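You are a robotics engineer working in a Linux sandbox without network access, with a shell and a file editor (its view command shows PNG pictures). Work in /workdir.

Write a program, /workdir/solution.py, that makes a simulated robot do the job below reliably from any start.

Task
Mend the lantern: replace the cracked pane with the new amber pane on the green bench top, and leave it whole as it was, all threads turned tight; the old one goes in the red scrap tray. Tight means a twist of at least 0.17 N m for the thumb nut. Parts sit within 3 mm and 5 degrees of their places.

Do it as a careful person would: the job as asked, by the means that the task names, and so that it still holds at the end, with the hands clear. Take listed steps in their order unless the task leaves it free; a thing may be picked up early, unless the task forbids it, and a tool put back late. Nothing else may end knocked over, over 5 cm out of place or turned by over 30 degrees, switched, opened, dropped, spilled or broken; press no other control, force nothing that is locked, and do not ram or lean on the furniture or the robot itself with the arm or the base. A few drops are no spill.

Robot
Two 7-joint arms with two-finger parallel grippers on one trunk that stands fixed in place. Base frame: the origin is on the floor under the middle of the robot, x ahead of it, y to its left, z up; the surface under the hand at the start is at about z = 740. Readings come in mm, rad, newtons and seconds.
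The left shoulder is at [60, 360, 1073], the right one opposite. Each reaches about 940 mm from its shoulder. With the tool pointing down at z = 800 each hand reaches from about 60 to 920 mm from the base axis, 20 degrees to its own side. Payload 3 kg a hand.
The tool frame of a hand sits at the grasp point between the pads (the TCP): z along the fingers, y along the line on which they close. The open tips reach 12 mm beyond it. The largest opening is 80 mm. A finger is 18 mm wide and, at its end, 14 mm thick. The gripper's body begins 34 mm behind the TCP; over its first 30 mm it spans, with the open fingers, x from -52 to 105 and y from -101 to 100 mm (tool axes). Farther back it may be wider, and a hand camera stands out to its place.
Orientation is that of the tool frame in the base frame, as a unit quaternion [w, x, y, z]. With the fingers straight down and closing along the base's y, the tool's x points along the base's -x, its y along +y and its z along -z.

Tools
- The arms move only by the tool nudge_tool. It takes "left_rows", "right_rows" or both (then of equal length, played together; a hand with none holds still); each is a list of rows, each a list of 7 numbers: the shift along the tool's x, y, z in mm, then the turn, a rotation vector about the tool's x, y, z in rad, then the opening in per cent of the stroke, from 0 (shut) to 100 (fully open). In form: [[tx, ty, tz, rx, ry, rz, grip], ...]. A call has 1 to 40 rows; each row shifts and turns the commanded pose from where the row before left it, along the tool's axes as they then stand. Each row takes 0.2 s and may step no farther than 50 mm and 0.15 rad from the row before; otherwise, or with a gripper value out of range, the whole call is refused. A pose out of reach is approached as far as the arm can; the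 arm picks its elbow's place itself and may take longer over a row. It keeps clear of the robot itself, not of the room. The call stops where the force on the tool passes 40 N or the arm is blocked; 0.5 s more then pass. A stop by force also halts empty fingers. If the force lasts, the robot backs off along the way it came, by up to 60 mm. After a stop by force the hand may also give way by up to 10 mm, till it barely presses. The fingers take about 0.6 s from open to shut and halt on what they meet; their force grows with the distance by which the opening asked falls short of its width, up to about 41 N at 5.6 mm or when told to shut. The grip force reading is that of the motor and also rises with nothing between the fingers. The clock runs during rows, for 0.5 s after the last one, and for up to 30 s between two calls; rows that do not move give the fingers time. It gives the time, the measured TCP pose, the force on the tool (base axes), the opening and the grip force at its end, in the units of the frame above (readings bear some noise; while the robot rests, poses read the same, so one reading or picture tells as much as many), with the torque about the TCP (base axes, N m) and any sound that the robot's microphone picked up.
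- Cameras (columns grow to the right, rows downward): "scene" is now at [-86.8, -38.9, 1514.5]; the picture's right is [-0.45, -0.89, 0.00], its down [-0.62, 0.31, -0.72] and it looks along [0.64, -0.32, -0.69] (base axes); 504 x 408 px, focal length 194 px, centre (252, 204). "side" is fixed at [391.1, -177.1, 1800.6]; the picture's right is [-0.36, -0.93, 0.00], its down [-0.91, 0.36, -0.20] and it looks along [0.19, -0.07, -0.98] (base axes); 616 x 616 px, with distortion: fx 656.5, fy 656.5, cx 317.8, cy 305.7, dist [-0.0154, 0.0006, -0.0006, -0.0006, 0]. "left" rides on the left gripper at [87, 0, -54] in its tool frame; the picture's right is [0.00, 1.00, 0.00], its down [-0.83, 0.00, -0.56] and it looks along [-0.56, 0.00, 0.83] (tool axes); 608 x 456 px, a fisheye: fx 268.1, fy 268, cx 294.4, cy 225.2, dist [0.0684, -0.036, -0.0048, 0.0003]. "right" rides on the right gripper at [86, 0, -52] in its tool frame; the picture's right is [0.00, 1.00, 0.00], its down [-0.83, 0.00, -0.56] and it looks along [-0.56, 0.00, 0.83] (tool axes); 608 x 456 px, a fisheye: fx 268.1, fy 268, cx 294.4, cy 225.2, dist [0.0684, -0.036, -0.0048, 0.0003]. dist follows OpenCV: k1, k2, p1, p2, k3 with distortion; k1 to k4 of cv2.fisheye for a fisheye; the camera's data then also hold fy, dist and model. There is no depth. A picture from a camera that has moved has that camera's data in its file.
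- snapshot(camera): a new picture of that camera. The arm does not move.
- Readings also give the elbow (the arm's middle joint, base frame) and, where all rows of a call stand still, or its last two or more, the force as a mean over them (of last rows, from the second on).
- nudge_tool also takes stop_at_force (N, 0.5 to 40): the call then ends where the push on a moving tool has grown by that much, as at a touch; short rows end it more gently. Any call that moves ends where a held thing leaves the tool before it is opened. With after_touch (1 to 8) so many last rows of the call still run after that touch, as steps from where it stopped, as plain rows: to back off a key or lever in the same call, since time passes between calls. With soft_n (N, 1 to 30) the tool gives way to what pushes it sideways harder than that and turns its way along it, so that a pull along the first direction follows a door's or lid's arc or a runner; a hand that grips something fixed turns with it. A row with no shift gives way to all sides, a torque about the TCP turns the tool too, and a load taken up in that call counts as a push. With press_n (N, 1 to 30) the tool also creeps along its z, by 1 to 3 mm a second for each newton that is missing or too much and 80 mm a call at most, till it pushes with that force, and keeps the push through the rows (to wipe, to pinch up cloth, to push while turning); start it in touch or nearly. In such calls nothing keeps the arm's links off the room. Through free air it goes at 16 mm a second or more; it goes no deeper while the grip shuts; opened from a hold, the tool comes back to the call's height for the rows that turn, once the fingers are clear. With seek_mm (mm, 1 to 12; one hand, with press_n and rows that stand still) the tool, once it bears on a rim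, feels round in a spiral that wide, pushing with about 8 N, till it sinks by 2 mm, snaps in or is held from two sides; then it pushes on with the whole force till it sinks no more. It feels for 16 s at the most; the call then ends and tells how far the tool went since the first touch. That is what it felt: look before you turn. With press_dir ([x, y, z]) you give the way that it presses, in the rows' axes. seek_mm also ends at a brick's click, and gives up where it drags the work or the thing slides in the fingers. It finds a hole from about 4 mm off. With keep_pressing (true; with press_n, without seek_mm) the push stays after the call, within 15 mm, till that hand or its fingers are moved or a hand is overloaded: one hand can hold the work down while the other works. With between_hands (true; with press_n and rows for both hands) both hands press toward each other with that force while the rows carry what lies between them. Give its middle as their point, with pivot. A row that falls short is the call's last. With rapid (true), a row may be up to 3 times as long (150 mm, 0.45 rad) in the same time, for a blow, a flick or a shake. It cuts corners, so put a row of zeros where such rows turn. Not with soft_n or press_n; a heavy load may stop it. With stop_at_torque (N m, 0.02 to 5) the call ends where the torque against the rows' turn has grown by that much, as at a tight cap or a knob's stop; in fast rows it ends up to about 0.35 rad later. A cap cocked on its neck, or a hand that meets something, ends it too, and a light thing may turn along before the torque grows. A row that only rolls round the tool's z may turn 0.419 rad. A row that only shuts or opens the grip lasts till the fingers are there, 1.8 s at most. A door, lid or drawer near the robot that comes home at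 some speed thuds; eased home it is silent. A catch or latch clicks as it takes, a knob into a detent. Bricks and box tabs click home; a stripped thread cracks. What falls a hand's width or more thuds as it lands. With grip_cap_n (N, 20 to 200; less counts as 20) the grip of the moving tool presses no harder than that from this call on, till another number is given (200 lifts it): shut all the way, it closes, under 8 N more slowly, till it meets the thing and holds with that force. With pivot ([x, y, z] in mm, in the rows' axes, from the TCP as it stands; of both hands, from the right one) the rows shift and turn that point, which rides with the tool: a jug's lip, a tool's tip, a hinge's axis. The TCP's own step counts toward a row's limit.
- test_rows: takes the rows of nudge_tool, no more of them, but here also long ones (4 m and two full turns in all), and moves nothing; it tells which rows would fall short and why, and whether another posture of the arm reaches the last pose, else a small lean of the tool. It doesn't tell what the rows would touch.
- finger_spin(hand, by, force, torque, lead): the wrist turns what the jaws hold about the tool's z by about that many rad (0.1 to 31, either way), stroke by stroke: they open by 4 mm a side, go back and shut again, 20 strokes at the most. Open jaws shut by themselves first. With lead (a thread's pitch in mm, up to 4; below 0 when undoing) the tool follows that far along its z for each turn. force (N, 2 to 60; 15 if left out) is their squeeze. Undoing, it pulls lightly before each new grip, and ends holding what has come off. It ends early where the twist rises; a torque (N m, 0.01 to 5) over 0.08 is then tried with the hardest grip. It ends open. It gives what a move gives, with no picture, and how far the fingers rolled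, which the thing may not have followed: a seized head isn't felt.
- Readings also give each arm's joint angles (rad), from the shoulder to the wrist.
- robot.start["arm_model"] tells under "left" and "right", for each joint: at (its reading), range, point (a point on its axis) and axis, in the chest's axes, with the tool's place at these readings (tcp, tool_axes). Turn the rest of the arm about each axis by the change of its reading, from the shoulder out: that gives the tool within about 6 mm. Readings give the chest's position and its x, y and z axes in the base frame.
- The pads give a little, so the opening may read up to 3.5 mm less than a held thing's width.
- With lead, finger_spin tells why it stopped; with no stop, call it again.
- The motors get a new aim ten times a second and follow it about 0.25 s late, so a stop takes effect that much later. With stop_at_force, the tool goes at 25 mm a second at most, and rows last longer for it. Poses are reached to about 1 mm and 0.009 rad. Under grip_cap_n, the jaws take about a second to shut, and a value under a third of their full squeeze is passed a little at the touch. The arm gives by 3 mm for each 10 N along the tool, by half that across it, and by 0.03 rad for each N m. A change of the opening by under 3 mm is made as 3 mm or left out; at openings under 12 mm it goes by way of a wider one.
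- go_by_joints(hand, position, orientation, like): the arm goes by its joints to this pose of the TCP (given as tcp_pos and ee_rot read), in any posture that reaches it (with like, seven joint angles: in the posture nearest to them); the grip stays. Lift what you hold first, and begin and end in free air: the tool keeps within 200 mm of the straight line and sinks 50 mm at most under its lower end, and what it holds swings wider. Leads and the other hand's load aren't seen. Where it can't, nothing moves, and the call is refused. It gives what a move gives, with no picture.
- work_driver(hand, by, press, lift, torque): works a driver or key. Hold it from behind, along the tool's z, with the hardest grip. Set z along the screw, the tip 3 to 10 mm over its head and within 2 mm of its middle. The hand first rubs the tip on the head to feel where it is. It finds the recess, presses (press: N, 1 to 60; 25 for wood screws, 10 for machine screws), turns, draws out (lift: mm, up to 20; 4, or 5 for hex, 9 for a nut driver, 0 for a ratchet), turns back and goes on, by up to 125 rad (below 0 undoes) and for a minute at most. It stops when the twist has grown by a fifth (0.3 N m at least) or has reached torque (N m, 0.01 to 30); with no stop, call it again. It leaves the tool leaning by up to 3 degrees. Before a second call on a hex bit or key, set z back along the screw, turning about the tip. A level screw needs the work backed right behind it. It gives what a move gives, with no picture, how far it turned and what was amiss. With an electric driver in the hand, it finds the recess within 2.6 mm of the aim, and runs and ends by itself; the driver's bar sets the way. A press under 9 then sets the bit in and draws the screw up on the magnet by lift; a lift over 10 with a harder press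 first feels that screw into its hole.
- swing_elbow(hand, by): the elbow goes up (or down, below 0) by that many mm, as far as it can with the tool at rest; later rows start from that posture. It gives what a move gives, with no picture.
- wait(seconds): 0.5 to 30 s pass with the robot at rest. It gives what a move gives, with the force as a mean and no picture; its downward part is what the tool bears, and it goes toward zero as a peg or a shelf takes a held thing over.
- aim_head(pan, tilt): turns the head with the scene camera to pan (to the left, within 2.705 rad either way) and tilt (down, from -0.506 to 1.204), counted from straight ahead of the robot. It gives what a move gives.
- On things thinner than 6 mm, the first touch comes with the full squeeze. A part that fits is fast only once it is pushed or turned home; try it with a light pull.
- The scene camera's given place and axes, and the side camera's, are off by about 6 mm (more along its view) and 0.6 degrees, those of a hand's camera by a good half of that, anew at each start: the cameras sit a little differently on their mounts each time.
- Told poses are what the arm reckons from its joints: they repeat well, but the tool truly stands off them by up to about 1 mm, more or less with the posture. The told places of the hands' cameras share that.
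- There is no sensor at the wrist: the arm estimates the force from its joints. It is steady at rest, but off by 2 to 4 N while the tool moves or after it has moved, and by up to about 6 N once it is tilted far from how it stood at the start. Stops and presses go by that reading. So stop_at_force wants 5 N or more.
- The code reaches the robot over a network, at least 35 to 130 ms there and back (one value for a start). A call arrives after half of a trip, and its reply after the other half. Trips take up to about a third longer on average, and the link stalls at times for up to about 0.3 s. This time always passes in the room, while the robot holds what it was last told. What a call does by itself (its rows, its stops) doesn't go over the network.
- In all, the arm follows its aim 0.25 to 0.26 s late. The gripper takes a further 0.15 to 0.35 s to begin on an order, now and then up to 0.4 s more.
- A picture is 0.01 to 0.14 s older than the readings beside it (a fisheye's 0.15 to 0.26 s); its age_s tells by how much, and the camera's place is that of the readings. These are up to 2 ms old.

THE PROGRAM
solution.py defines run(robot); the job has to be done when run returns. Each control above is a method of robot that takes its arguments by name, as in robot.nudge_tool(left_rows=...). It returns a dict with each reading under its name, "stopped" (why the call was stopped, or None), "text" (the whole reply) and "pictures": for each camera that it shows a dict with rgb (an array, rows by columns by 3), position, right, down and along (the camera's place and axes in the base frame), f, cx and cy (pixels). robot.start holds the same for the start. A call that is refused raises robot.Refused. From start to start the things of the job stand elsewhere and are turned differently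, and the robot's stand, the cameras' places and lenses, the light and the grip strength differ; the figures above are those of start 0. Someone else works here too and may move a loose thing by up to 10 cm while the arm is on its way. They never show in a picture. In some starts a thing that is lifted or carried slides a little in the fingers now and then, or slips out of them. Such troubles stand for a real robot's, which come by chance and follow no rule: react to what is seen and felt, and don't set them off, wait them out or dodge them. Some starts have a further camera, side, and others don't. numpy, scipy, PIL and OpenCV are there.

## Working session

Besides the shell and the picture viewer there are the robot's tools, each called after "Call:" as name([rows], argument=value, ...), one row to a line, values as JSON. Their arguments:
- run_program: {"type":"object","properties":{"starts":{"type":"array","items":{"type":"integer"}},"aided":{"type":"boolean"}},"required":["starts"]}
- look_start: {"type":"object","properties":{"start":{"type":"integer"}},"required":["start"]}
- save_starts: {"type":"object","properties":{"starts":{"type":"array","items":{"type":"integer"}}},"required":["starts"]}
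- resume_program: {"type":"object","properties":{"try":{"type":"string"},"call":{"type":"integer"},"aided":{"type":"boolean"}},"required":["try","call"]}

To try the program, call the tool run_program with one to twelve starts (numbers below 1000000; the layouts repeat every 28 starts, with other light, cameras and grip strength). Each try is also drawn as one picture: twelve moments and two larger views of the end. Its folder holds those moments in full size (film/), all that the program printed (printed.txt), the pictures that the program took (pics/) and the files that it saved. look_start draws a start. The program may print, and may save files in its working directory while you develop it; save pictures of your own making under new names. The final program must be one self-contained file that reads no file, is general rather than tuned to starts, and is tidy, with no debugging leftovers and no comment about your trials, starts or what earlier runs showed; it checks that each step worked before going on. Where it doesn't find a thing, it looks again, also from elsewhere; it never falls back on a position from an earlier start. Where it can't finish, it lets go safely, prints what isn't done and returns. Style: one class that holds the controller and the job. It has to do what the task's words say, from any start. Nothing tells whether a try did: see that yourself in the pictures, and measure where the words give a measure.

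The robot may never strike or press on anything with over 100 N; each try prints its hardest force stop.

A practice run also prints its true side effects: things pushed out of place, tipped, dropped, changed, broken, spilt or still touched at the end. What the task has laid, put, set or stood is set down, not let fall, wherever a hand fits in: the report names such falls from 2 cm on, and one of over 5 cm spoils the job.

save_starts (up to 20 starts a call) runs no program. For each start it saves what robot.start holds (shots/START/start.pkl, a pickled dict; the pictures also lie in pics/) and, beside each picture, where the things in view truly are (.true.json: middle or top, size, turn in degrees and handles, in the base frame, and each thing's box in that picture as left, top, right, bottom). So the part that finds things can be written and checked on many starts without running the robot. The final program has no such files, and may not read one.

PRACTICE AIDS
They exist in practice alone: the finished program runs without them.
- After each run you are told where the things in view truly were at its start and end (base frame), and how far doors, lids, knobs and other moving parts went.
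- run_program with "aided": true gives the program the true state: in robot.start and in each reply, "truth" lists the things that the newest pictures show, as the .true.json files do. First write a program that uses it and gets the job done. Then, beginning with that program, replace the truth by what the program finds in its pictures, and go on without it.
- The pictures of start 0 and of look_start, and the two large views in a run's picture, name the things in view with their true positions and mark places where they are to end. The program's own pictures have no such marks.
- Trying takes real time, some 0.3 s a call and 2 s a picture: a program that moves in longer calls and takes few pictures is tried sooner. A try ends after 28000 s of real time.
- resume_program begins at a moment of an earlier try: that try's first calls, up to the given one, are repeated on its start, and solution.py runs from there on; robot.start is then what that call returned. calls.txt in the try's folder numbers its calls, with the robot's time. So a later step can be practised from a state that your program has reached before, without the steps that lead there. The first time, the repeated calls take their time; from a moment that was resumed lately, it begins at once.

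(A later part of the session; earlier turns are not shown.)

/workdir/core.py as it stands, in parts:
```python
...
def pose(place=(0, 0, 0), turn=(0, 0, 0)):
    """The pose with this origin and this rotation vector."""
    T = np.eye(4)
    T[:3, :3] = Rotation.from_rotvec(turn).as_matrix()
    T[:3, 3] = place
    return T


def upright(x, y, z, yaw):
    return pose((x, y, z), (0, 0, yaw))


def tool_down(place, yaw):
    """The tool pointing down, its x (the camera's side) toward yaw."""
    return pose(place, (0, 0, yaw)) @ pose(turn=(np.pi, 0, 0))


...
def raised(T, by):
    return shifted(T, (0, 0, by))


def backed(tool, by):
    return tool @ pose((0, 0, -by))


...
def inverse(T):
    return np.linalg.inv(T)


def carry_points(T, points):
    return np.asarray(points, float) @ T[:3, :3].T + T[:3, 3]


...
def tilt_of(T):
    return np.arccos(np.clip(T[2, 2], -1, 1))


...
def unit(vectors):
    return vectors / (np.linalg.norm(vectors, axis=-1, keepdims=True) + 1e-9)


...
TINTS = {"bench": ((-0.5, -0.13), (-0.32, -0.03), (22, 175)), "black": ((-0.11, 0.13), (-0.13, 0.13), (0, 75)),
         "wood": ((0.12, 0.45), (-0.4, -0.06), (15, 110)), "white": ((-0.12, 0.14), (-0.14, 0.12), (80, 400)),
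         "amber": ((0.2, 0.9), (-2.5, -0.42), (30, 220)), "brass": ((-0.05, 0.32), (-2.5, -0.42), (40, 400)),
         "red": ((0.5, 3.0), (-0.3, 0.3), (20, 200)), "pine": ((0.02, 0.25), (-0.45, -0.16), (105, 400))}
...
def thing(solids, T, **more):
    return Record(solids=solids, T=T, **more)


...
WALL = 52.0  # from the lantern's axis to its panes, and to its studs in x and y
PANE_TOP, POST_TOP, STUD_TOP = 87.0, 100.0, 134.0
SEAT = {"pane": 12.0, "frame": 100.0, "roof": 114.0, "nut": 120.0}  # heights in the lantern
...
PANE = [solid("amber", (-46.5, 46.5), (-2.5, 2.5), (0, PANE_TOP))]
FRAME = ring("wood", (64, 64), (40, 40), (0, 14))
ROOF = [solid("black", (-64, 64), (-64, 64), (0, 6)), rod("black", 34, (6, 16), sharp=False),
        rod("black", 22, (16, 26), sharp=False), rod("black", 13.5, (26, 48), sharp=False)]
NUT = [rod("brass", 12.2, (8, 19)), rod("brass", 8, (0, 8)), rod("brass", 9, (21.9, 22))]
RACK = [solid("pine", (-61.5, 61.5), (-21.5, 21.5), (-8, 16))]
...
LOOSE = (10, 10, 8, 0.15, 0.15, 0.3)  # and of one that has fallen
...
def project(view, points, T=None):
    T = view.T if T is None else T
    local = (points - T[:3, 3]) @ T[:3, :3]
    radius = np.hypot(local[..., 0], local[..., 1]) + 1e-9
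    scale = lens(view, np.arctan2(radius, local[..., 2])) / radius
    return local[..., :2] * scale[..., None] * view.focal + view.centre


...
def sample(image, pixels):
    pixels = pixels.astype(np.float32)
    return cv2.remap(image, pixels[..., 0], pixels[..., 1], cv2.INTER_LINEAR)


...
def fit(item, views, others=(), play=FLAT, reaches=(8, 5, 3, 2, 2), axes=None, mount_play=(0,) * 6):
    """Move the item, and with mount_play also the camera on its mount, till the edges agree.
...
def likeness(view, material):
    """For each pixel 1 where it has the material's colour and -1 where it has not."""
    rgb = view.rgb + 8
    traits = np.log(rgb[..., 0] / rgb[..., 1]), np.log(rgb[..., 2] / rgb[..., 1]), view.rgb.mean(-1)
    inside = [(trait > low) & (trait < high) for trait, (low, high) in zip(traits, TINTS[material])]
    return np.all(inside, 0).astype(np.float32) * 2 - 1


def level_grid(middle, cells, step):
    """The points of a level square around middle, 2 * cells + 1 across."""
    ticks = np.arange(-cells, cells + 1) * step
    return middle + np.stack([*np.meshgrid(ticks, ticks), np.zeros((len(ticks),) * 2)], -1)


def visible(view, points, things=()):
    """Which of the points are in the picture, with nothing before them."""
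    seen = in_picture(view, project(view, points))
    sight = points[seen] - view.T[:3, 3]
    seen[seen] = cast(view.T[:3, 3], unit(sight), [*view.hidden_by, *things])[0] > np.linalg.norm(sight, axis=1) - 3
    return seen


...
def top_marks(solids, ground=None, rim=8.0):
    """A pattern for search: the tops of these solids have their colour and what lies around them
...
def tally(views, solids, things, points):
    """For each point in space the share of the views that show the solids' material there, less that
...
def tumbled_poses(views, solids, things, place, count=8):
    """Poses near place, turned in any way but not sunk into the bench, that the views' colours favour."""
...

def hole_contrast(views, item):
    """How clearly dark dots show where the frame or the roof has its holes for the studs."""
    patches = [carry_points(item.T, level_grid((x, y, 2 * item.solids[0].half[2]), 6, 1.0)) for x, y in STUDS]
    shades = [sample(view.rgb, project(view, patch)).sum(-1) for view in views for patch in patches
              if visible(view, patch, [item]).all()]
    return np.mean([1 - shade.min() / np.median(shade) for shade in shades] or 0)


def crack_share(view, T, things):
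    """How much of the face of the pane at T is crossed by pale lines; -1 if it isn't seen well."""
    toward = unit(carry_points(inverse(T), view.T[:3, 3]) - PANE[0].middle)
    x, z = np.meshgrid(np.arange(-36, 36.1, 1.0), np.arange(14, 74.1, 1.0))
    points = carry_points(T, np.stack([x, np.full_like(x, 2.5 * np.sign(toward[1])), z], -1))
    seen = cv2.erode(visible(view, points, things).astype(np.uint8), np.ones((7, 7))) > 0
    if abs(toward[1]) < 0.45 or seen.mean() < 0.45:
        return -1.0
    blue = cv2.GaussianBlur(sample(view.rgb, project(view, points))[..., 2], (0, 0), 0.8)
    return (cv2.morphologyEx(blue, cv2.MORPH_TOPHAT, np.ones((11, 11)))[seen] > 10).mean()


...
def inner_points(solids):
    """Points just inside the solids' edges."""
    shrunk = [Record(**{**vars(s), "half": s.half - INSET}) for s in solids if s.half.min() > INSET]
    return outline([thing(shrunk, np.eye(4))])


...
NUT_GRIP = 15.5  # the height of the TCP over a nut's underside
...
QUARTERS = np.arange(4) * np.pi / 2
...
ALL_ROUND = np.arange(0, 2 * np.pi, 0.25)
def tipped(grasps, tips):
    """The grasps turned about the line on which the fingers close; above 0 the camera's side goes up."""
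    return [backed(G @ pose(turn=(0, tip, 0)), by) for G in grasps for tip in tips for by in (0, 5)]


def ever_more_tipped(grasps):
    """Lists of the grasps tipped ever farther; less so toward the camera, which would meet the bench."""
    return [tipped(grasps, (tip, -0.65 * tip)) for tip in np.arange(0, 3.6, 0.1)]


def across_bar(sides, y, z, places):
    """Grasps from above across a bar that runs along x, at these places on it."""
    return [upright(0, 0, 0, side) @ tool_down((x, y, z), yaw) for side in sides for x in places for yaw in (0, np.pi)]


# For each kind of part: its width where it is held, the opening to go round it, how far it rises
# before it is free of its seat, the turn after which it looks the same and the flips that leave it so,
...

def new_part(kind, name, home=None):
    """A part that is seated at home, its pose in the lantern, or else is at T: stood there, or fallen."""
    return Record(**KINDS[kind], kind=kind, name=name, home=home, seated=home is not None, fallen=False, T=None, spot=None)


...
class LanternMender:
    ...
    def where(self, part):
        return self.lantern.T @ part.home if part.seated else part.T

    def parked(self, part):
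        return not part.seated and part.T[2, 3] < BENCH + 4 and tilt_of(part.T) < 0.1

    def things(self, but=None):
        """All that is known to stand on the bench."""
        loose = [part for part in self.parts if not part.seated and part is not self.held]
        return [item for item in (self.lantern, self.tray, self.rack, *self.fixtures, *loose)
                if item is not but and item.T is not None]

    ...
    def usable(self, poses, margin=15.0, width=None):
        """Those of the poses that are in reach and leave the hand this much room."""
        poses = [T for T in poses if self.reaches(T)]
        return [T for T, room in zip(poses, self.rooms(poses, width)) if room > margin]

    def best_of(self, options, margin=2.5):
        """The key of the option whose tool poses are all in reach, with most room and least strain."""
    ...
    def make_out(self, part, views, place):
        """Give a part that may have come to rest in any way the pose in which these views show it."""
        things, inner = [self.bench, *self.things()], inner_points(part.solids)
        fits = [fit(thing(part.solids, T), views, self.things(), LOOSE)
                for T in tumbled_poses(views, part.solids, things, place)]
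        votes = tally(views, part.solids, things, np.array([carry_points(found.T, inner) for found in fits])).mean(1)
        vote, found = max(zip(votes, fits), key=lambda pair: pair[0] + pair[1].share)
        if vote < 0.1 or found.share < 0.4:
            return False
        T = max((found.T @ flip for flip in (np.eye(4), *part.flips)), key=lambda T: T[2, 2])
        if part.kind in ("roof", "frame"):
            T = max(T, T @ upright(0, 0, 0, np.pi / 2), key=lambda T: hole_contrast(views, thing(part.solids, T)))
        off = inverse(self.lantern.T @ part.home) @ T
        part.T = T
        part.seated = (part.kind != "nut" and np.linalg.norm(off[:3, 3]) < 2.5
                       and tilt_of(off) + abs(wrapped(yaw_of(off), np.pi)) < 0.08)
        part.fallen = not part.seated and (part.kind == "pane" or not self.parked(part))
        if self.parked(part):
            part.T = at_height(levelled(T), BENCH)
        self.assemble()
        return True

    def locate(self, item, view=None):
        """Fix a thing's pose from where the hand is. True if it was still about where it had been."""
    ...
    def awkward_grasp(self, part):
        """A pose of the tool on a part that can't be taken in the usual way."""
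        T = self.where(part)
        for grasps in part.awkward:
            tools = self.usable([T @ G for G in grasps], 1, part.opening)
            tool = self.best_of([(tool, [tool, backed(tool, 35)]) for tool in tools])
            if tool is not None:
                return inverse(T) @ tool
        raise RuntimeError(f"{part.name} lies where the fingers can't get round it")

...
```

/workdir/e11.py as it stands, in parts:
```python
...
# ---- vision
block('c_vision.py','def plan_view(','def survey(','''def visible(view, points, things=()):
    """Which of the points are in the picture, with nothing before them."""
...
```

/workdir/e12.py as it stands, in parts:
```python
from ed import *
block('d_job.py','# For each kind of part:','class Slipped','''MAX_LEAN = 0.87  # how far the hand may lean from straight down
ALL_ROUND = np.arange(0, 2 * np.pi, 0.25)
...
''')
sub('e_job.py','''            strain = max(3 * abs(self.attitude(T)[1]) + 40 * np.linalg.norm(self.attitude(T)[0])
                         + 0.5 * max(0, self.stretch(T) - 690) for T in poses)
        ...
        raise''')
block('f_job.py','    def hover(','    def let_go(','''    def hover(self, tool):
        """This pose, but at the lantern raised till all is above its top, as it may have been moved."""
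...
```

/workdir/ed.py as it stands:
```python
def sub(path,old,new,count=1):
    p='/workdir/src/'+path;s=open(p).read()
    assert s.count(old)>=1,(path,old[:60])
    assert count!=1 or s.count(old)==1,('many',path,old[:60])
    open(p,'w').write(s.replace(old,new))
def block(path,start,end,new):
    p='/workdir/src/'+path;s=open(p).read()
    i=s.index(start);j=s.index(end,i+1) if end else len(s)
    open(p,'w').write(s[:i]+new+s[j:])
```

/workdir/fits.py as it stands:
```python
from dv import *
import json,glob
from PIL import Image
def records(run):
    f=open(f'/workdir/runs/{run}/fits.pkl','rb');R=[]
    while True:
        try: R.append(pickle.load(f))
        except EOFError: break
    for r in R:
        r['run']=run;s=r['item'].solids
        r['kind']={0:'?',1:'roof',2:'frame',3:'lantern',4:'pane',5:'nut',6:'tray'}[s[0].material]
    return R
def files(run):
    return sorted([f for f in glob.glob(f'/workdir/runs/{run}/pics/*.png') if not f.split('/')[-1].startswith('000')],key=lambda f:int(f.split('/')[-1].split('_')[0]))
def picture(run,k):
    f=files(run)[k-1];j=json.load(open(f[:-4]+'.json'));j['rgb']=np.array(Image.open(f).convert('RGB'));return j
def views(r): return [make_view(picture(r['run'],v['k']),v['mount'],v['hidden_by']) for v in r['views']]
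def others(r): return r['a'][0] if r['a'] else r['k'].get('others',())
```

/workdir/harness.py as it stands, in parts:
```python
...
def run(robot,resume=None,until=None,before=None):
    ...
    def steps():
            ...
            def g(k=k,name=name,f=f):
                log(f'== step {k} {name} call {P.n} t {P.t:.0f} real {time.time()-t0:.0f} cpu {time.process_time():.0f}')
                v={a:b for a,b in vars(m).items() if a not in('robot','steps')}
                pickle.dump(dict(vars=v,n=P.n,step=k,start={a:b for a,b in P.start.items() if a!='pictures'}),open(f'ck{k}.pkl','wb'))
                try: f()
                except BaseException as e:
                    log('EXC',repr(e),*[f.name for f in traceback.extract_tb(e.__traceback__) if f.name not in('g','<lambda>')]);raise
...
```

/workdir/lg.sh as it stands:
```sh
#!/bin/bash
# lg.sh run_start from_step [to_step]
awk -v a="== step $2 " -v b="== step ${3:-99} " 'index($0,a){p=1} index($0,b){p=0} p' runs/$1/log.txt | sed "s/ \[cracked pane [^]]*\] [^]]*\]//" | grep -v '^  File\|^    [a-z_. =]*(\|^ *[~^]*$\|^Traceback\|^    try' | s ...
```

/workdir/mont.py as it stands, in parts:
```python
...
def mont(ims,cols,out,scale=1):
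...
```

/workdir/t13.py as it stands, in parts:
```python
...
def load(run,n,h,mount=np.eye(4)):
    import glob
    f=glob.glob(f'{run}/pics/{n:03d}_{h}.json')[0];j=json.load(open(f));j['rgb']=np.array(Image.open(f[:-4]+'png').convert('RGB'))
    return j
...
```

Call:
run_program(starts=[28,29,32,37], aided=true)

```text
start 28: the program crashed; ended at 0 s after 0 calls; force stops 0; side effects: none; picture: runs/045_start28/film.png
truly, at the start (base frame, mm): white lantern middle [621.0, -303.0, 807.0], turned -50.0 degrees; amber pane middle [588.0, -264.0, 795.0], turned 40.0 degrees; amber pane middle [620.0, -505.0, 791.0], turned -90.0 degrees; lantern frame middle [621.0, -303.0, 847.0], turned -50.0 degrees; lantern roof middle [621.0, -303.0, 878.0], turned -50.0 degrees; thumb nut middle [548.0, -297.0, 871.0], turned -50.0 degrees; thumb nut middle [695.0, -309.0, 871.0], turned -50.0 degrees; cracked pane middle [582.0, -337.0, 795.0], turned -50.0 degrees; red scrap tray top [480.0, -520.0, 744.0], turned -90.0 degrees; red scrap tray middle [480.0, -520.0, 752.0], turned -90.0 degrees
truly, at the end (base frame, mm): white lantern middle [621.0, -303.0, 807.0], turned -50.0 degrees; amber pane middle [588.0, -264.0, 795.0], turned 40.0 degrees; amber pane middle [620.0, -505.0, 791.0], turned -90.0 degrees; lantern frame middle [621.0, -303.0, 847.0], turned -50.0 degrees; lantern roof middle [621.0, -303.0, 878.0], turned -50.0 degrees; thumb nut middle [548.0, -297.0, 871.0], turned -50.0 degrees; thumb nut middle [695.0, -309.0, 871.0], turned -50.0 degrees; cracked pane middle [582.0, -337.0, 795.0], turned -50.0 degrees; red scrap tray top [480.0, -520.0, 744.0], turned -90.0 degrees; red scrap tray middle [480.0, -520.0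, 752.0], turned -90.0 degrees
Traceback (most recent call last):
  File "solution.py", line 4, in run
    harness.run(robot,before=harness.forced(dict(nut=0.5,roof=0.8,frame=0.8)))
    ~~~~~~~~~~~^^^^^^^^^^^^^^^^^^^^^^^^^^^^^^^^^^^^^^^^^^^^^^^^^^^^^^^^^^^^^^^
  File "/workdir/harness.py", line 133, in run
    m.mend()
    ~~~~~~^^
  File "/workdir/core.py", line 1524, in mend
    self.persist(step)
    ~~~~~~~~~~~~^^^^^^
  File "/workdir/core.py", line 1448, in persist
    return step()
  File "/workdir/harness.py", line 126, in g
    pickle.dump(dict(vars=v,n=P.n,step=k,start={a:b for a,b in P.start.items() if a!='pictures'}),open(f'ck{k}.pkl','wb'))
    ~~~~~~~~~~~^^^^^^^^^^^^^^^^^^^^^^^^^^^^^^^^^^^^^^^^^^^^^^^^^^^^^^^^^^^^^^^^^^^^^^^^^^^^^^^^^^^^^^^^^^^^^^^^^^^^^^^^^^^
AttributeError: Can't get local object 'forced.<locals>.before.<locals>.play'

start 29: the program crashed; ended at 0 s after 0 calls; force stops 0; side effects: none; picture: runs/045_start29/film.png
truly, at the start (base frame, mm): white lantern middle [561.0, -233.0, 807.0], turned -142.0 degrees; amber pane middle [520.0, -265.0, 795.0], turned -52.0 degrees; amber pane middle [620.0, -555.0, 791.0], turned -90.0 degrees; lantern frame middle [561.0, -233.0, 847.0], turned -142.0 degrees; lantern roof middle [561.0, -233.0, 878.0], turned -142.0 degrees; thumb nut middle [569.0, -160.0, 871.0], turned -142.0 degrees; thumb nut middle [552.0, -306.0, 871.0], turned -142.0 degrees; cracked pane middle [528.0, -192.0, 795.0], turned -142.0 degrees; red scrap tray top [480.0, -570.0, 744.0], turned -90.0 degrees; red scrap tray middle [480.0, -570.0, 752.0], turned -90.0 degrees; leaflet middle [772.0, -77.0, 885.0], turned -89.0 degrees
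truly, at the end (base frame, mm): white lantern middle [561.0, -233.0, 807.0], turned -142.0 degrees; amber pane middle [520.0, -265.0, 795.0], turned -52.0 degrees; amber pane middle [620.0, -555.0, 791.0], turned -90.0 degrees; lantern frame middle [561.0, -233.0, 847.0], turned -142.0 degrees; lantern roof middle [561.0, -233.0, 878.0], turned -142.0 degrees; thumb nut middle [569.0, -160.0, 871.0], turned -142.0 degrees; thumb nut middle [552.0, -306.0, 871.0], turned -142.0 degrees; cracked pane middle [528.0, -192.0, 795.0], turned -142.0 degrees; red scrap tray top [480.0, -570.0, 744.0], turned -90.0 degrees; red scrap tray middle [480.0, -570.0, 752.0], turned -90.0 degrees; leaflet middle [772.0, -77.0, 885.0], turned -89.0 degrees
Traceback (most recent call last):
  File "solution.py", line 4, in run
    harness.run(robot,before=harness.forced(dict(nut=0.5,roof=0.8,frame=0.8)))
    ~~~~~~~~~~~^^^^^^^^^^^^^^^^^^^^^^^^^^^^^^^^^^^^^^^^^^^^^^^^^^^^^^^^^^^^^^^
  File "/workdir/harness.py", line 133, in run
    m.mend()
    ~~~~~~^^
  File "/workdir/core.py", line 1524, in mend
    self.persist(step)
    ~~~~~~~~~~~~^^^^^^
  File "/workdir/core.py", line 1448, in persist
    return step()
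  File "/workdir/harness.py", line 126, in g
    pickle.dump(dict(vars=v,n=P.n,step=k,start={a:b for a,b in P.start.items() if a!='pictures'}),open(f'ck{k}.pkl','wb'))
    ~~~~~~~~~~~^^^^^^^^^^^^^^^^^^^^^^^^^^^^^^^^^^^^^^^^^^^^^^^^^^^^^^^^^^^^^^^^^^^^^^^^^^^^^^^^^^^^^^^^^^^^^^^^^^^^^^^^^^^
AttributeError: Can't get local object 'forced.<locals>.before.<locals>.play'

start 32: the program crashed; ended at 0 s after 0 calls; force stops 0; side effects: none; picture: runs/045_start32/film.png
truly, at the start (base frame, mm): white lantern middle [613.0, 298.0, 807.0], turned -113.0 degrees; amber pane middle [661.0, 278.0, 795.0], turned -113.0 degrees; amber pane middle [593.0, 250.0, 795.0], turned -23.0 degrees; amber pane middle [866.0, 81.0, 791.0], turned -45.0 degrees; lantern frame middle [613.0, 298.0, 847.0], turned -113.0 degrees; lantern roof middle [613.0, 298.0, 878.0], turned -113.0 degrees; thumb nut middle [585.0, 366.0, 871.0], turned -113.0 degrees; thumb nut middle [641.0, 230.0, 871.0], turned -113.0 degrees; cracked pane middle [565.0, 318.0, 795.0], turned -113.0 degrees; red scrap tray top [742.0, 50.0, 744.0], turned -133.0 degrees; leaflet middle [742.0, 419.0, 885.0], turned -46.0 degrees
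truly, at the end (base frame, mm): white lantern middle [613.0, 298.0, 807.0], turned -113.0 degrees; amber pane middle [661.0, 278.0, 795.0], turned -113.0 degrees; amber pane middle [593.0, 250.0, 795.0], turned -23.0 degrees; amber pane middle [866.0, 81.0, 791.0], turned -45.0 degrees; lantern frame middle [613.0, 298.0, 847.0], turned -113.0 degrees; lantern roof middle [613.0, 298.0, 878.0], turned -113.0 degrees; thumb nut middle [585.0, 366.0, 871.0], turned -113.0 degrees; thumb nut middle [641.0, 230.0, 871.0], turned -113.0 degrees; cracked pane middle [565.0, 318.0, 795.0], turned -113.0 degrees; red scrap tray top [742.0, 50.0, 744.0], turned -133.0 degrees; leaflet middle [742.0, 419.0, 885.0], turned -46.0 degrees
Traceback (most recent call last):
  File "solution.py", line 4, in run
    harness.run(robot,before=harness.forced(dict(nut=0.5,roof=0.8,frame=0.8)))
    ~~~~~~~~~~~^^^^^^^^^^^^^^^^^^^^^^^^^^^^^^^^^^^^^^^^^^^^^^^^^^^^^^^^^^^^^^^
  File "/workdir/harness.py", line 133, in run
    m.mend()
    ~~~~~~^^
  File "/workdir/core.py", line 1524, in mend
    self.persist(step)
    ~~~~~~~~~~~~^^^^^^
  File "/workdir/core.py", line 1448, in persist
    return step()
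  File "/workdir/harness.py", line 126, in g
    pickle.dump(dict(vars=v,n=P.n,step=k,start={a:b for a,b in P.start.items() if a!='pictures'}),open(f'ck{k}.pkl','wb'))
    ~~~~~~~~~~~^^^^^^^^^^^^^^^^^^^^^^^^^^^^^^^^^^^^^^^^^^^^^^^^^^^^^^^^^^^^^^^^^^^^^^^^^^^^^^^^^^^^^^^^^^^^^^^^^^^^^^^^^^^
AttributeError: Can't get local object 'forced.<locals>.before.<locals>.play'

start 37: the program crashed; ended at 0 s after 0 calls; force stops 0; side effects: none; picture: runs/045_start37/film.png
truly, at the start (base frame, mm): white lantern middle [669.0, 48.0, 807.0], turned -33.0 degrees; amber pane middle [626.0, 76.0, 795.0], turned 57.0 degrees; amber pane middle [866.0, -60.0, 791.0], turned -45.0 degrees; lantern frame middle [669.0, 48.0, 847.0], turned -33.0 degrees; lantern roof middle [669.0, 48.0, 878.0], turned -33.0 degrees; thumb nut middle [597.0, 33.0, 871.0], turned -33.0 degrees; thumb nut middle [741.0, 63.0, 871.0], turned -33.0 degrees; cracked pane middle [641.0, 4.0, 795.0], turned -33.0 degrees; red scrap tray top [778.0, -170.0, 744.0], turned -45.0 degrees; leaflet middle [670.0, 388.0, 885.0], turned -48.0 degrees; red scrap tray middle [778.0, -170.0, 752.0], turned -45.0 degrees
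truly, at the end (base frame, mm): white lantern middle [669.0, 48.0, 807.0], turned -33.0 degrees; amber pane middle [626.0, 76.0, 795.0], turned 57.0 degrees; amber pane middle [866.0, -60.0, 791.0], turned -45.0 degrees; lantern frame middle [669.0, 48.0, 847.0], turned -33.0 degrees; lantern roof middle [669.0, 48.0, 878.0], turned -33.0 degrees; thumb nut middle [597.0, 33.0, 871.0], turned -33.0 degrees; thumb nut middle [741.0, 63.0, 871.0], turned -33.0 degrees; cracked pane middle [641.0, 4.0, 795.0], turned -33.0 degrees; red scrap tray top [778.0, -170.0, 744.0], turned -45.0 degrees; leaflet middle [670.0, 388.0, 885.0], turned -48.0 degrees; red scrap tray middle [778.0, -170.0, 752.0], turned -45.0 degrees
Traceback (most recent call last):
  File "solution.py", line 4, in run
    harness.run(robot,before=harness.forced(dict(nut=0.5,roof=0.8,frame=0.8)))
    ~~~~~~~~~~~^^^^^^^^^^^^^^^^^^^^^^^^^^^^^^^^^^^^^^^^^^^^^^^^^^^^^^^^^^^^^^^
  File "/workdir/harness.py", line 133, in run
    m.mend()
    ~~~~~~^^
  File "/workdir/core.py", line 1524, in mend
    self.persist(step)
    ~~~~~~~~~~~~^^^^^^
  File "/workdir/core.py", line 1448, in persist
    return step()
  File "/workdir/harness.py", line 126, in g
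    pickle.dump(dict(vars=v,n=P.n,step=k,start={a:b for a,b in P.start.items() if a!='pictures'}),open(f'ck{k}.pkl','wb'))
    ~~~~~~~~~~~^^^^^^^^^^^^^^^^^^^^^^^^^^^^^^^^^^^^^^^^^^^^^^^^^^^^^^^^^^^^^^^^^^^^^^^^^^^^^^^^^^^^^^^^^^^^^^^^^^^^^^^^^^^
AttributeError: Can't get local object 'forced.<locals>.before.<locals>.play'
```

```bash
cd /workdir; sed -i "s/if a not in('robot','steps')}/if a not in('robot','steps','play','lift')}/" harness.py; python -m pyflakes core.py 2>/dev/null | head
```

```text
(no output)
```

Call:
run_program(starts=[28], aided=true)

```text
start 28: the program ran to its end; ended at 977 s after 444 calls; force stops 0; side effects: none; picture: runs/046_start28/film.png
truly, at the start (base frame, mm): white lantern middle [621.0, -303.0, 807.0], turned -50.0 degrees; amber pane middle [588.0, -264.0, 795.0], turned 40.0 degrees; amber pane middle [620.0, -505.0, 791.0], turned -90.0 degrees; lantern frame middle [621.0, -303.0, 847.0], turned -50.0 degrees; lantern roof middle [621.0, -303.0, 878.0], turned -50.0 degrees; thumb nut middle [548.0, -297.0, 871.0], turned -50.0 degrees; thumb nut middle [695.0, -309.0, 871.0], turned -50.0 degrees; cracked pane middle [582.0, -337.0, 795.0], turned -50.0 degrees; red scrap tray top [480.0, -520.0, 744.0], turned -90.0 degrees; red scrap tray middle [480.0, -520.0, 752.0], turned -90.0 degrees
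truly, at the end (base frame, mm): white lantern middle [628.0, -304.0, 807.0], turned -47.0 degrees; amber pane middle [593.0, -265.0, 795.0], turned 43.0 degrees; amber pane middle [590.0, -340.0, 795.0], turned -47.0 degrees; lantern frame middle [628.0, -305.0, 847.0], turned 133.0 degrees; lantern roof middle [629.0, -305.0, 878.0], turned -47.0 degrees; thumb nut middle [555.0, -301.0, 871.0], turned -15.0 degrees; thumb nut middle [511.0, -361.0, 751.0], turned 53.0 degrees; cracked pane middle [480.0, -517.0, 746.0], turned -15.0 degrees; red scrap tray top [480.0, -520.0, 744.0], turned -90.0 degrees; red scrap tray middle [480.0, -520.0, 752.0], turned -90.0 degrees
Stopped: a thumb nut lies where the fingers can't get round it. Not done: screw on the second nut, draw back.
```

```bash
cd /workdir; python sm.py 046 40; tail -1 runs/046_start28/log.txt
```

```text
start28 
    1#118:MADE nut 4 [695.4,-310.7,881.2] yaw-20 tilt176 seated0 best (0.77,0.34) TRUE [([548,-299,871],-49,0),([695,-310,877],176,0)] | 
    1#118:awkward tip2.60 lean0.49 cam-0.47 G[-1.83 1.82 10.22] stretch465 cpu0.9 | 
    1#153:MADE nut 4 [687.3,-324.1,874.1] yaw76 tilt51 seated0 best (1.09,0.64) TRUE [([551,-299,871],-49,0),([687,-325,874],22,142)] | 
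    1#153:awkward tip0.40 lean0.51 cam-0.44 G[ 1.27 1.47 19.11] stretch580 cpu0.8 | 
    3#229:MADE roof 4 [501,-179.7,764] yaw45 tilt0 seated0 best (1.7,0.88) TRUE [([500,-179,764],-135,0)] | 
    4#253:MADE frame 4 False best (0.51,0.21) TRUE [([626,-304,847],-48,0)] | 
    4#267:MADE frame 4 [627.3,-304.1,846.4] yaw132 tilt0 seated1 best (1.16,0.38) TRUE [([626,-304,847],-48,0)] | 9#363:seek | 
    10#442:MADE nut 4 [512.5,-361.1,750.8] yaw-112 tilt177 seated0 best (1.17,0.44) TRUE [([555,-301,871],-15,0),([511,-361,751],53,180)] | 10#442:("a thumb nut lies where the fingers can't get round i 10
== end call 444 t 977 real 907 cpu 86
```

```bash
cd /workdir; W=170 ./lg.sh 046_start28 1 2 | awk '/FORCED/{p=1} p' | grep -v "test_rows\|snap$" | grep -v "^  #.*\] [0-9][0-9]  p" | sed 's/\[thumb nut//' | head -60; echo; W=200 ./lg.sh 046_start28 4 5 | grep "sightings\|MADE\|FORCED";  W=200 ./lg.sh 046_start28 10 | grep "sightings\|MADE\|FORCED\|test_rows" | head
```

```text
  FORCED drop nut (663.1,-321.2,940.1 -156.2 tilt0.2)
EXC Slipped('forced') take_off park set_down travel play
 > recover
 > find a thumb nut 
  #103 [218] 7  p[632.5, -323.3, 1040.2] F[1.0, 0.9, 1.1] Mz-0.13 w36.7 q7 0.01
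    fit white lantern 4v share 0.78 n1937 (622.4,-305.0,740.0 130.8) moved[ 0.74 -1.13  0.  ] err[ 1.37 -0.04  0.  ] -0.2
    sightings 4 [[698.0, -307.0, 883.0]]
    MADE nut 4 [695.4, -310.7, 881.2] -20 tilt176 seated0 best (0.77, 0.34) TRUE [([548.0, -299.0, 871.0], -49.0, 0), ([695.0, -310.0, 877.0], 176.0, 0)]
== step 1 take off the first nut call 118 t 252 real 215 cpu 15
 > set_right a thumb nut
 > take a thumb nut
    awkward tip2.60 lean0.49 cam-0.47 G[-1.83  1.82 10.22] stretch465 cpu0.9
  #122 [263] 4  p[681.4, -315.8, 904.7] F[-0.7, 2.4, 1.9] Mz-0.33 w36.7 q7 -0.85
  #123 [265] 6 SF p[692.8, -311.9, 882.3] F[0.4, 0.0, 0.1] Mz-0.18 w36.7 q7 -0.834
  #124 [266] 1  p[692.9, -311.8, 882.1] F[0.5, 0.3, -0.7] Mz-0.14 w24.1 q7 -0.834
 > lift
  #125 [268] 7  p[692.9, -311.5, 937.0] F[-0.3, 0.8, -0.3] Mz-0.28 w23.8 q7 -0.754
 > park
  #136 [289] 3  p[619.0, -316.4, 1029.7] F[0.8, 1.6, 0.7] Mz-0.31 w33.8 q7 -0.693
  FORCED drop nut (619.0,-316.4,1029.7 -154.1 tilt28.0)
EXC Slipped('forced') take_off set_right park set_down travel play
 > recover
 > find a thumb nut 
  #139 snap  [687.0, -325.0, 874.0] 22.0 tilt142]
  #141 snap  [687.0, -325.0, 874.0] 22.0 tilt142]
  #143 snap  [687.0, -325.0, 874.0] 22.0 tilt142]
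  #145 snap  [687.0, -325.0, 874.0] 22.0 tilt142]
    fit white lantern 4v share 0.74 n1812 (624.9,-305.4,740.0 130.7) moved[ 2.54 -0.37  0.  ] err[ 0.91 -0.41  0.  ] -0.3
    sightings 4 [[685.0, -322.0, 876.0]]
  #147 snap  [687.0, -325.0, 874.0] 22.0 tilt142]
  #149 snap  [687.0, -325.0, 874.0] 22.0 tilt142]
  #151 snap  [687.0, -325.0, 874.0] 22.0 tilt142]
  #153 snap  [687.0, -325.0, 874.0] 22.0 tilt142]
    MADE nut 4 [687.3, -324.1, 874.1] 76 tilt51 seated0 best (1.09, 0.64) TRUE [([551.0, -299.0, 871.0], -49.0, 0), ([687.0, -325.0, 874.0], 22.0, 142)]
== step 1 take off the first nut call 153 t 330 real 291 cpu 39
 > set_right a thumb nut
 > take a thumb nut
    awkward tip0.40 lean0.51 cam-0.44 G[ 1.27  1.47 19.11] stretch580 cpu0.8
  #157 [338] 4  p[693.8, -340.9, 903.0] F[-0.4, 0.2, 0.7] Mz-0.33 w36.7 q7 -2.58
  #158 [339] 6 SF p[689.8, -329.0, 881.6] F[-0.8, -2.3, 3.3] Mz-0.18 w36.7 q7 -2.578
  #159 [341] 1  p[689.9, -328.9, 882.4] F[-2.4, -1.8, 4.3] Mz-0.38 w22.7 q7 -2.583
 > lift
  #160 [343] 8  p[689.9, -328.9, 942.1] F[-0.5, -0.3, -1.8] Mz-0.37 w22.3 q7 -2.552
 > park
 > check_hold 
    fit nut 1v share 0.20 n9 (502.3,-359.0,770.5 114.3 tilt0.1) moved[ 0.63 -0.32  0.23] err[-0.73  0.02  0.52] -30.7 tilt158
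    fit nut 1v share 0.31 n15 (502.7,-359.0,767.7 114.3 tilt0.1) moved[ 1.02 -0.37 -2.61] err[-0.34 -0.03 -2.32] -30.7 tilt158
    fit nut 1v share 0.37 n18 (500.1,-358.3,764.5 114.3 tilt0.1) moved[-1.51  0.35 -1.76] err[-2.87  0.69 -5.47] -30.7 tilt158
    fit nut 1v share 0.13 n6 (502.2,-359.0,766.2 114.3 tilt0.1) moved[ 0.54 -0.33  3.95] err[-0.81  0.01 -3.77] -30.7 tilt158
    fit nut 1v share 0.30 n16 (501.7,-358.8,759.5 114.3 tilt0.1) moved[ 0.11 -0.13  1.18] err[ -1.24   0.22 -10.53] -30.7 tilt158
    hold [-9.29  0.1  24.05] [0.455, -0.208, -2.246]
  #165 [358] 4 SF p[501.1, -359.5, 772.8] F[0.0, 1.6, 0.4] Mz-0.14 w22.3 q7 -2.353
  #166 [360] 7 SF p[501.5, -358.8, 762.5] F[-0.9, 1.0, 3.0] Mz-0.16 w22.3 q7 -2.335
 > let_go
  #167 [360] 1  p[501.7, -358.9, 761.5] F[-0.5, 1.8, 1.2] Mz-0.16 w35.6 q7 -2.335
  #168 [362] 6  p[501.2, -359.3, 795.4] F[1.1, 1.2, 0.2] Mz-0.22 w35.6 q7 -2.354
  #169 snap  [511.0, -361.0, 751.0] 53.0 tilt180]
    fit nut 1v share 0.20 n14 (505.7,-359.7,736.7 114.9 tilt0.2) moved[ 3.4  -0.63  0.  ] err[-5.3   1.29 -3.27] -28.1 tilt180
    search brass 0.88@512,-362,737/119 0.45@475,-389,737/108 0.44@495,-319,737/108
    fit nut 1v share 0.84 n57 (511.8,-361.5,736.7 119.2) moved[-0.51  0.08  0.  ] err[ 0.83 -0.47 -3.27] -23.8 tilt180

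  FORCED drop frame (590.9,-265.4,998.5 -137.9 tilt0.3)
    sightings 4 [[626.0, -297.0, 827.0]]
    MADE frame 4 False best (0.51, 0.21) TRUE [([626.0, -304.0, 847.0], -48.0, 0)]
    sightings 3 [[589.0, -304.0, 855.0]]
    MADE frame 4 [627.3, -304.1, 846.4] 132 tilt0 seated1 best (1.16, 0.38) TRUE [([626.0, -304.0, 847.0], -48.0, 0)]
    sightings 4 [[512.0, -361.0, 750.0], [512.0, -361.0, 792.0], [701.0, -305.0, 862.0]]
    MADE nut 4 [512.5, -361.1, 750.8] -112 tilt177 seated0 best (1.17, 0.44) TRUE [([555.0, -301.0, 871.0], -15.0, 0), ([511.0, -361.0, 751.0], 53.0, 180)]
```

```bash
cd /workdir; cat > see.py <<'E'
from fits import *
def sees(run,what='make'):
    f=open(f'/workdir/runs/{run}/see.pkl','rb');R=[]
    while True:
        try: R.append(pickle.load(f))
        except EOFError: break
    for r in R: r['run']=run
    return [r for r in R if r['what']==what]
def crop(v,p,half,size=200,gain=1.5,img=None):
    s=half*v.focal[0]/np.linalg.norm(p-v.T[:3,3])/(size/2);g=project(v,p)+level_grid(0,size//2,s)[...,:2]
    return np.clip(sample(v.rgb if img is None else img,g)*gain,0,255).astype(np.uint8)
E
cat > t35.py <<'E'
from see import *
ims=[]
for r in [r for r in sees('046_start28') if r['kind']=='nut']:
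    c=min([np.array(t['centre']) for t in r['truth'] if 'nut' in t['name']],key=lambda c:np.linalg.norm(c-r['place']))
    ims+=[crop(v,c,24,240) for v in views(r)]
mont(ims,4,'my/m.png')
E
python t35.py
```

```text
(no output)
```

View /workdir/my/m.png

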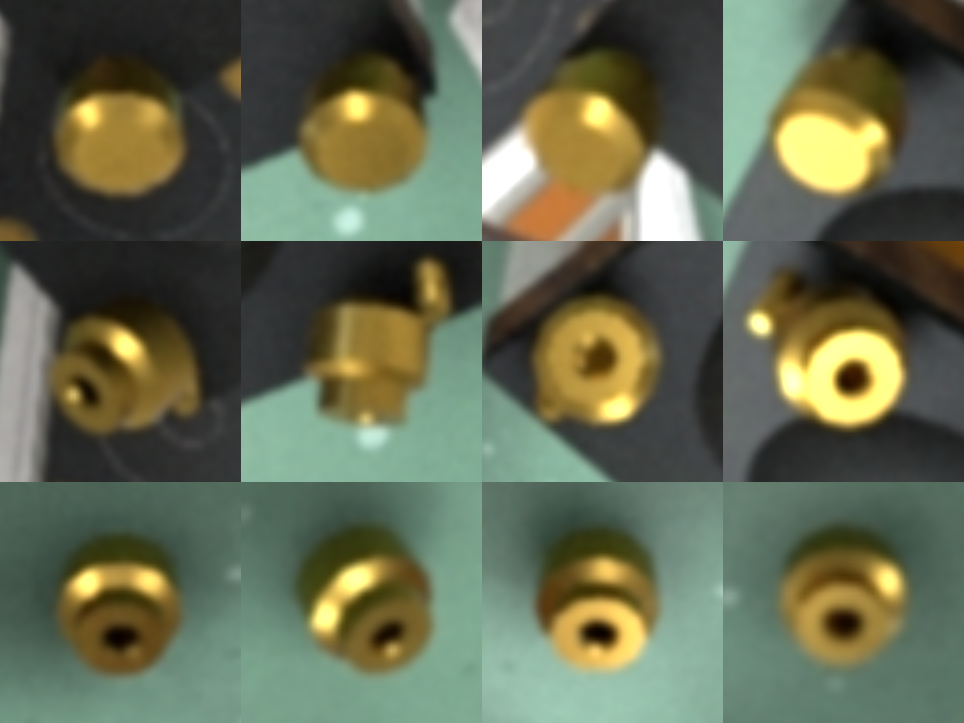

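```bash
cd /workdir; cat > e13.py <<'E'
from ed import *
block('c_vision.py','def hole_contrast(','def crack_share(','''def hole_evidence(views, item, holes, things):
    """How well dark dots show at those of the item's spots that are holes (1), and at none of the others (-1)."""
    signs = []
    for spot, sign in holes:
        patch = carry_points(item.T, level_grid(np.array(spot), 5, 1.0))
        for view in views:
            if abs(unit(view.T[:3, 3] - patch[5, 5]) @ item.T[:3, 2]) > 0.4 and visible(view, patch, [item, *things]).all():
                shade = sample(view.rgb, project(view, patch)).sum(-1)
                signs.append(sign * (0.65 - shade[2:-2, 2:-2].min() / np.median(shade)))
    return np.mean(signs or 0)


''')
block('d_job.py','# For each kind of part:','def new_part','''def stud_holes(*heights):
    return [((x, y, z), np.sign(x * y)) for x in (-WALL, WALL) for y in (-WALL, WALL) for z in heights]


def turned_about(point, turn):
    return pose(point, turn) @ pose(np.negative(point))


# What is known of each kind of part:
#   width, opening: how wide it is where it is held, and how far the fingers open to go round it
#   depth: how far it rises before it is free of its seat
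#   period, flip: the turns after which it looks the same; mimic: the one after which it nearly does
#   marks, holes: the pattern that it is sought by, and its spots with a hole (1) or without (-1)
#   grasps: the tool's usual poses on it
#   awkward, rises: lists of further ones, the better first, and how much higher the fingers may be set
KINDS = {
    "nut": dict(solids=NUT, width=24.0, opening=36.0, depth=8.0,
                period=0.25, flip=np.eye(4), mimic=turned_about((0, 0, 12), (np.pi, 0, 0)),
                marks=top_marks(NUT[:1], 0), holes=[((0, 0, 0), 1), ((0, 0, 22), -1)],
                grasps=[tool_down((0, 0, NUT_GRIP), yaw) for yaw in ALL_ROUND],
                awkward=ever_more_tipped([tool_down((0, 0, 14.5), yaw) for yaw in ALL_ROUND]), rises=(0, 5, 10)),
    "roof": dict(solids=ROOF, width=27.0, opening=50.0, depth=20.0,
                 period=np.pi / 2, flip=np.eye(4), mimic=upright(0, 0, 0, np.pi / 2),
                 marks=top_marks(ROOF[:1], 0), holes=stud_holes(6),
                 grasps=[tool_down((0, 0, 42), yaw) for yaw in QUARTERS],
                 awkward=ever_more_tipped([tool_down((0, 0, 42), yaw) for yaw in ALL_ROUND]), rises=(0, 5)),
    "frame": dict(solids=FRAME, width=24.0, opening=42.0, depth=34.0,
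                  period=np.pi / 2, flip=turned_about((0, 0, 7), unit(np.array([1, 1, 0])) * np.pi),
                  mimic=upright(0, 0, 0, np.pi / 2), marks=top_marks(FRAME, 0), holes=stud_holes(0, 14),
                  grasps=across_bar(QUARTERS, -WALL, 14, [0]),
                  awkward=ever_more_tipped(across_bar(QUARTERS, -WALL, 13, (-20, 0, 20))), rises=(0, 4)),
    "pane": dict(solids=PANE, width=5.0, opening=22.0, depth=88.0,
                 period=np.pi, flip=turned_about(PANE[0].middle, (np.pi, 0, 0)),
                 mimic=turned_about(PANE[0].middle, (0, np.pi / 2, 0)), marks=top_marks(PANE + RACK, -8), holes=[],
                 grasps=across_bar([0], 0, PANE_TOP - 8, [0]),
                 awkward=[tipped(across_bar([0], 0, PANE_TOP - 10, (-33, -22, -12, 12, 22, 33)), np.arange(-0.85, 0.86, 0.05))],
                 rises=(0,)),
}


''')
sub('d_job.py','[backed(G @ pose(turn=(0, tip, 0)), by) for G in grasps for tip in tips for by in (0, 5)]','[G @ pose(turn=(0, tip, 0)) for G in grasps for tip in tips]')
block('e_job.py','        things, inner = [self.bench','        off = inverse(self.lantern.T @ part.home) @ T','''        others, inner = self.things(), inner_points(part.solids)
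        guesses = [self.lantern.T @ part.home, *tumbled_poses(views, part.solids, [self.bench, *others], place)]
        fits = [fit(thing(part.solids, T), views, others, LOOSE) for guess in guesses for T in (guess, guess @ part.mimic)]
        votes = tally(views, part.solids, [self.bench, *others], np.array([carry_points(found.T, inner) for found in fits]))
        likely = [(vote + found.share + hole_evidence(views, thing(part.solids, found.T), part.holes, others), found.T)
                  for vote, found in zip(votes.mean(1), fits) if vote > 0.1 and found.share > 0.4]
        if not likely:
            return False
        T = max(likely, key=lambda entry: entry[0])[1]
        T = max(T, T @ part.flip, key=lambda T: T[2, 2])
''')
sub('f_job.py','''            tools = self.usable([T @ G for G in grasps], 1, part.opening)
            tool = self.best_of([(tool, [tool, backed(tool, 35)]) for tool in tools])
            if tool is not None:
                return inverse(T) @ tool
''','''            for rise in part.rises:
                tools = self.usable([raised(T @ G, rise) for G in grasps], 1, part.opening)
                tool = self.best_of([(tool, [tool, backed(tool, 35)]) for tool in tools])
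                if tool is not None:
                    return inverse(T) @ tool
''')
sub('f_job.py','''        if self.parked(part):
            self.locate(part)
        else:''','''        if lean < 0.1:
            self.locate(part)
        else:''')
E
python e13.py; ./build.sh
cat > t36.py <<'E'
from see import *
import core
H={'nut':11,'roof':24,'frame':7,'pane':43.5}
def redo(r,verbose=False):
    V=views(r);kind=r['kind'];part=new_part(kind,'x');others=r['things'][1:];inner=inner_points(part.solids)
    t=time.time();G=tumbled_poses(V,part.solids,r['things'],r['place'])
    if kind!='pane': G=[others[0].T@(upright(52,52,120,0) if kind=='nut' else pose((0,0,SEAT[kind])))]+G
    F=[fit(thing(part.solids,T),V,others,LOOSE) for g in G for T in (g,g@part.mimic)]
    votes=tally(V,part.solids,r['things'],np.array([carry_points(f.T,inner) for f in F])).mean(1)
    holes=[hole_evidence(V,thing(part.solids,f.T),part.holes,others) for f in F]
    tr=min([t for t in r['truth'] if kind in t['name'] and 'centre' in t] or [dict(centre=[0,0,0],tilt=-1)],key=lambda t:np.linalg.norm(t['centre']-r['place']))
    rows=sorted(zip(votes,holes,F),key=lambda e:-(e[0]+e[1]+e[2].share));out=[];seen=[]
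    for v,h,f in rows:
        e=np.linalg.norm(carry_points(f.T,(0,0,H[kind]))-tr['centre']);tl=np.degrees(tilt_of(f.T))
        if kind in('frame','pane'): tl=min(tl,180-tl)
        if any(abs(e-a)<1 and abs(tl-b)<8 and abs(h-c)<.1 for a,b,c in seen): continue
        seen.append((e,tl,h));out.append(f'e{e:.1f} t{tl:.0f} v{v:.2f} s{f.share:.2f} h{h:.2f}')
    print(r['run'],r['views'][-1]['n'],kind,'true tilt',tr['tilt'],'|',' | '.join(out[:3]),f'{time.time()-t:.0f}s')
    return rows[0][2].T
if __name__=='__main__':
    for run in sys.argv[1:]:
        for r in sees(run): redo(r)
E
python t36.py 046_start28
```

```text
046_start28 118 nut true tilt 0 | e0.7 t3 v0.20 s0.58 h0.31 | e146.9 t1 v0.00 s0.76 h0.31 | e4.2 t176 v0.34 s0.43 h-0.27 3s
046_start28 153 nut true tilt 142 | e1.4 t139 v0.69 s0.54 h0.44 | e1.7 t94 v0.58 s0.40 h0.34 | e137.8 t1 v0.00 s0.73 h0.30 3s
046_start28 229 roof true tilt 0 | e1.5 t0 v0.88 s0.83 h0.20 | e1.5 t0 v0.87 s0.83 h-0.20 | e208.0 t0 v-0.51 s0.75 h0.25 3s
046_start28 253 frame true tilt 0 | e1.2 t0 v0.28 s0.72 h0.24 | e1.2 t0 v0.28 s0.72 h-0.24 | e37.5 t44 v0.17 s0.35 h0.24 5s
046_start28 267 frame true tilt 0 | e1.5 t0 v0.38 s0.78 h0.24 | e1.5 t0 v0.37 s0.78 h-0.24 | e25.9 t33 v0.23 s0.23 h0.22 5s
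046_start28 442 nut true tilt 180 | e1.5 t177 v0.44 s0.73 h0.57 | e1.0 t143 v0.44 s0.41 h0.09 | e0.6 t76 v0.45 s0.45 h0.03 3s
```

```bash
cd /workdir; cat > t37.py <<'E'
from see import *
import core
ims=[]
R=[r for r in sees('046_start28') if r['kind']=='nut']
for tint in (TINTS['brass'],((-0.3,0.42),(-2.5,-0.42),(12,400))):
  core.TINTS['brass']=tint
  for r in R[::2]:
    c=min([np.array(t['centre']) for t in r['truth'] if 'nut' in t['name']],key=lambda c:np.linalg.norm(c-r['place']))
    ims+=[crop(v,c,30,140,1,np.where(likeness(v,'brass')[...,None]>0,np.float32([255,0,255]),v.rgb)) for v in views(r)]
mont(ims,8,'my/m.png')
import t36
for r in R: t36.redo(r)
E
python t37.py
```

```text
046_start28 118 nut true tilt 0 | e0.7 t3 v0.62 s0.57 h0.31 | e146.9 t1 v0.00 s0.76 h0.31 | e2.0 t84 v0.44 s0.43 h0.09 3s
046_start28 153 nut true tilt 142 | e2.5 t138 v0.76 s0.39 h0.12 | e2.6 t138 v0.74 s0.35 h0.02 | e137.8 t1 v0.00 s0.73 h0.30 3s
046_start28 442 nut true tilt 180 | e1.5 t177 v0.99 s0.72 h0.56 | e3.0 t8 v0.77 s0.61 h-0.55 | e141.2 t0 v0.00 s0.00 h0.30 3s
```

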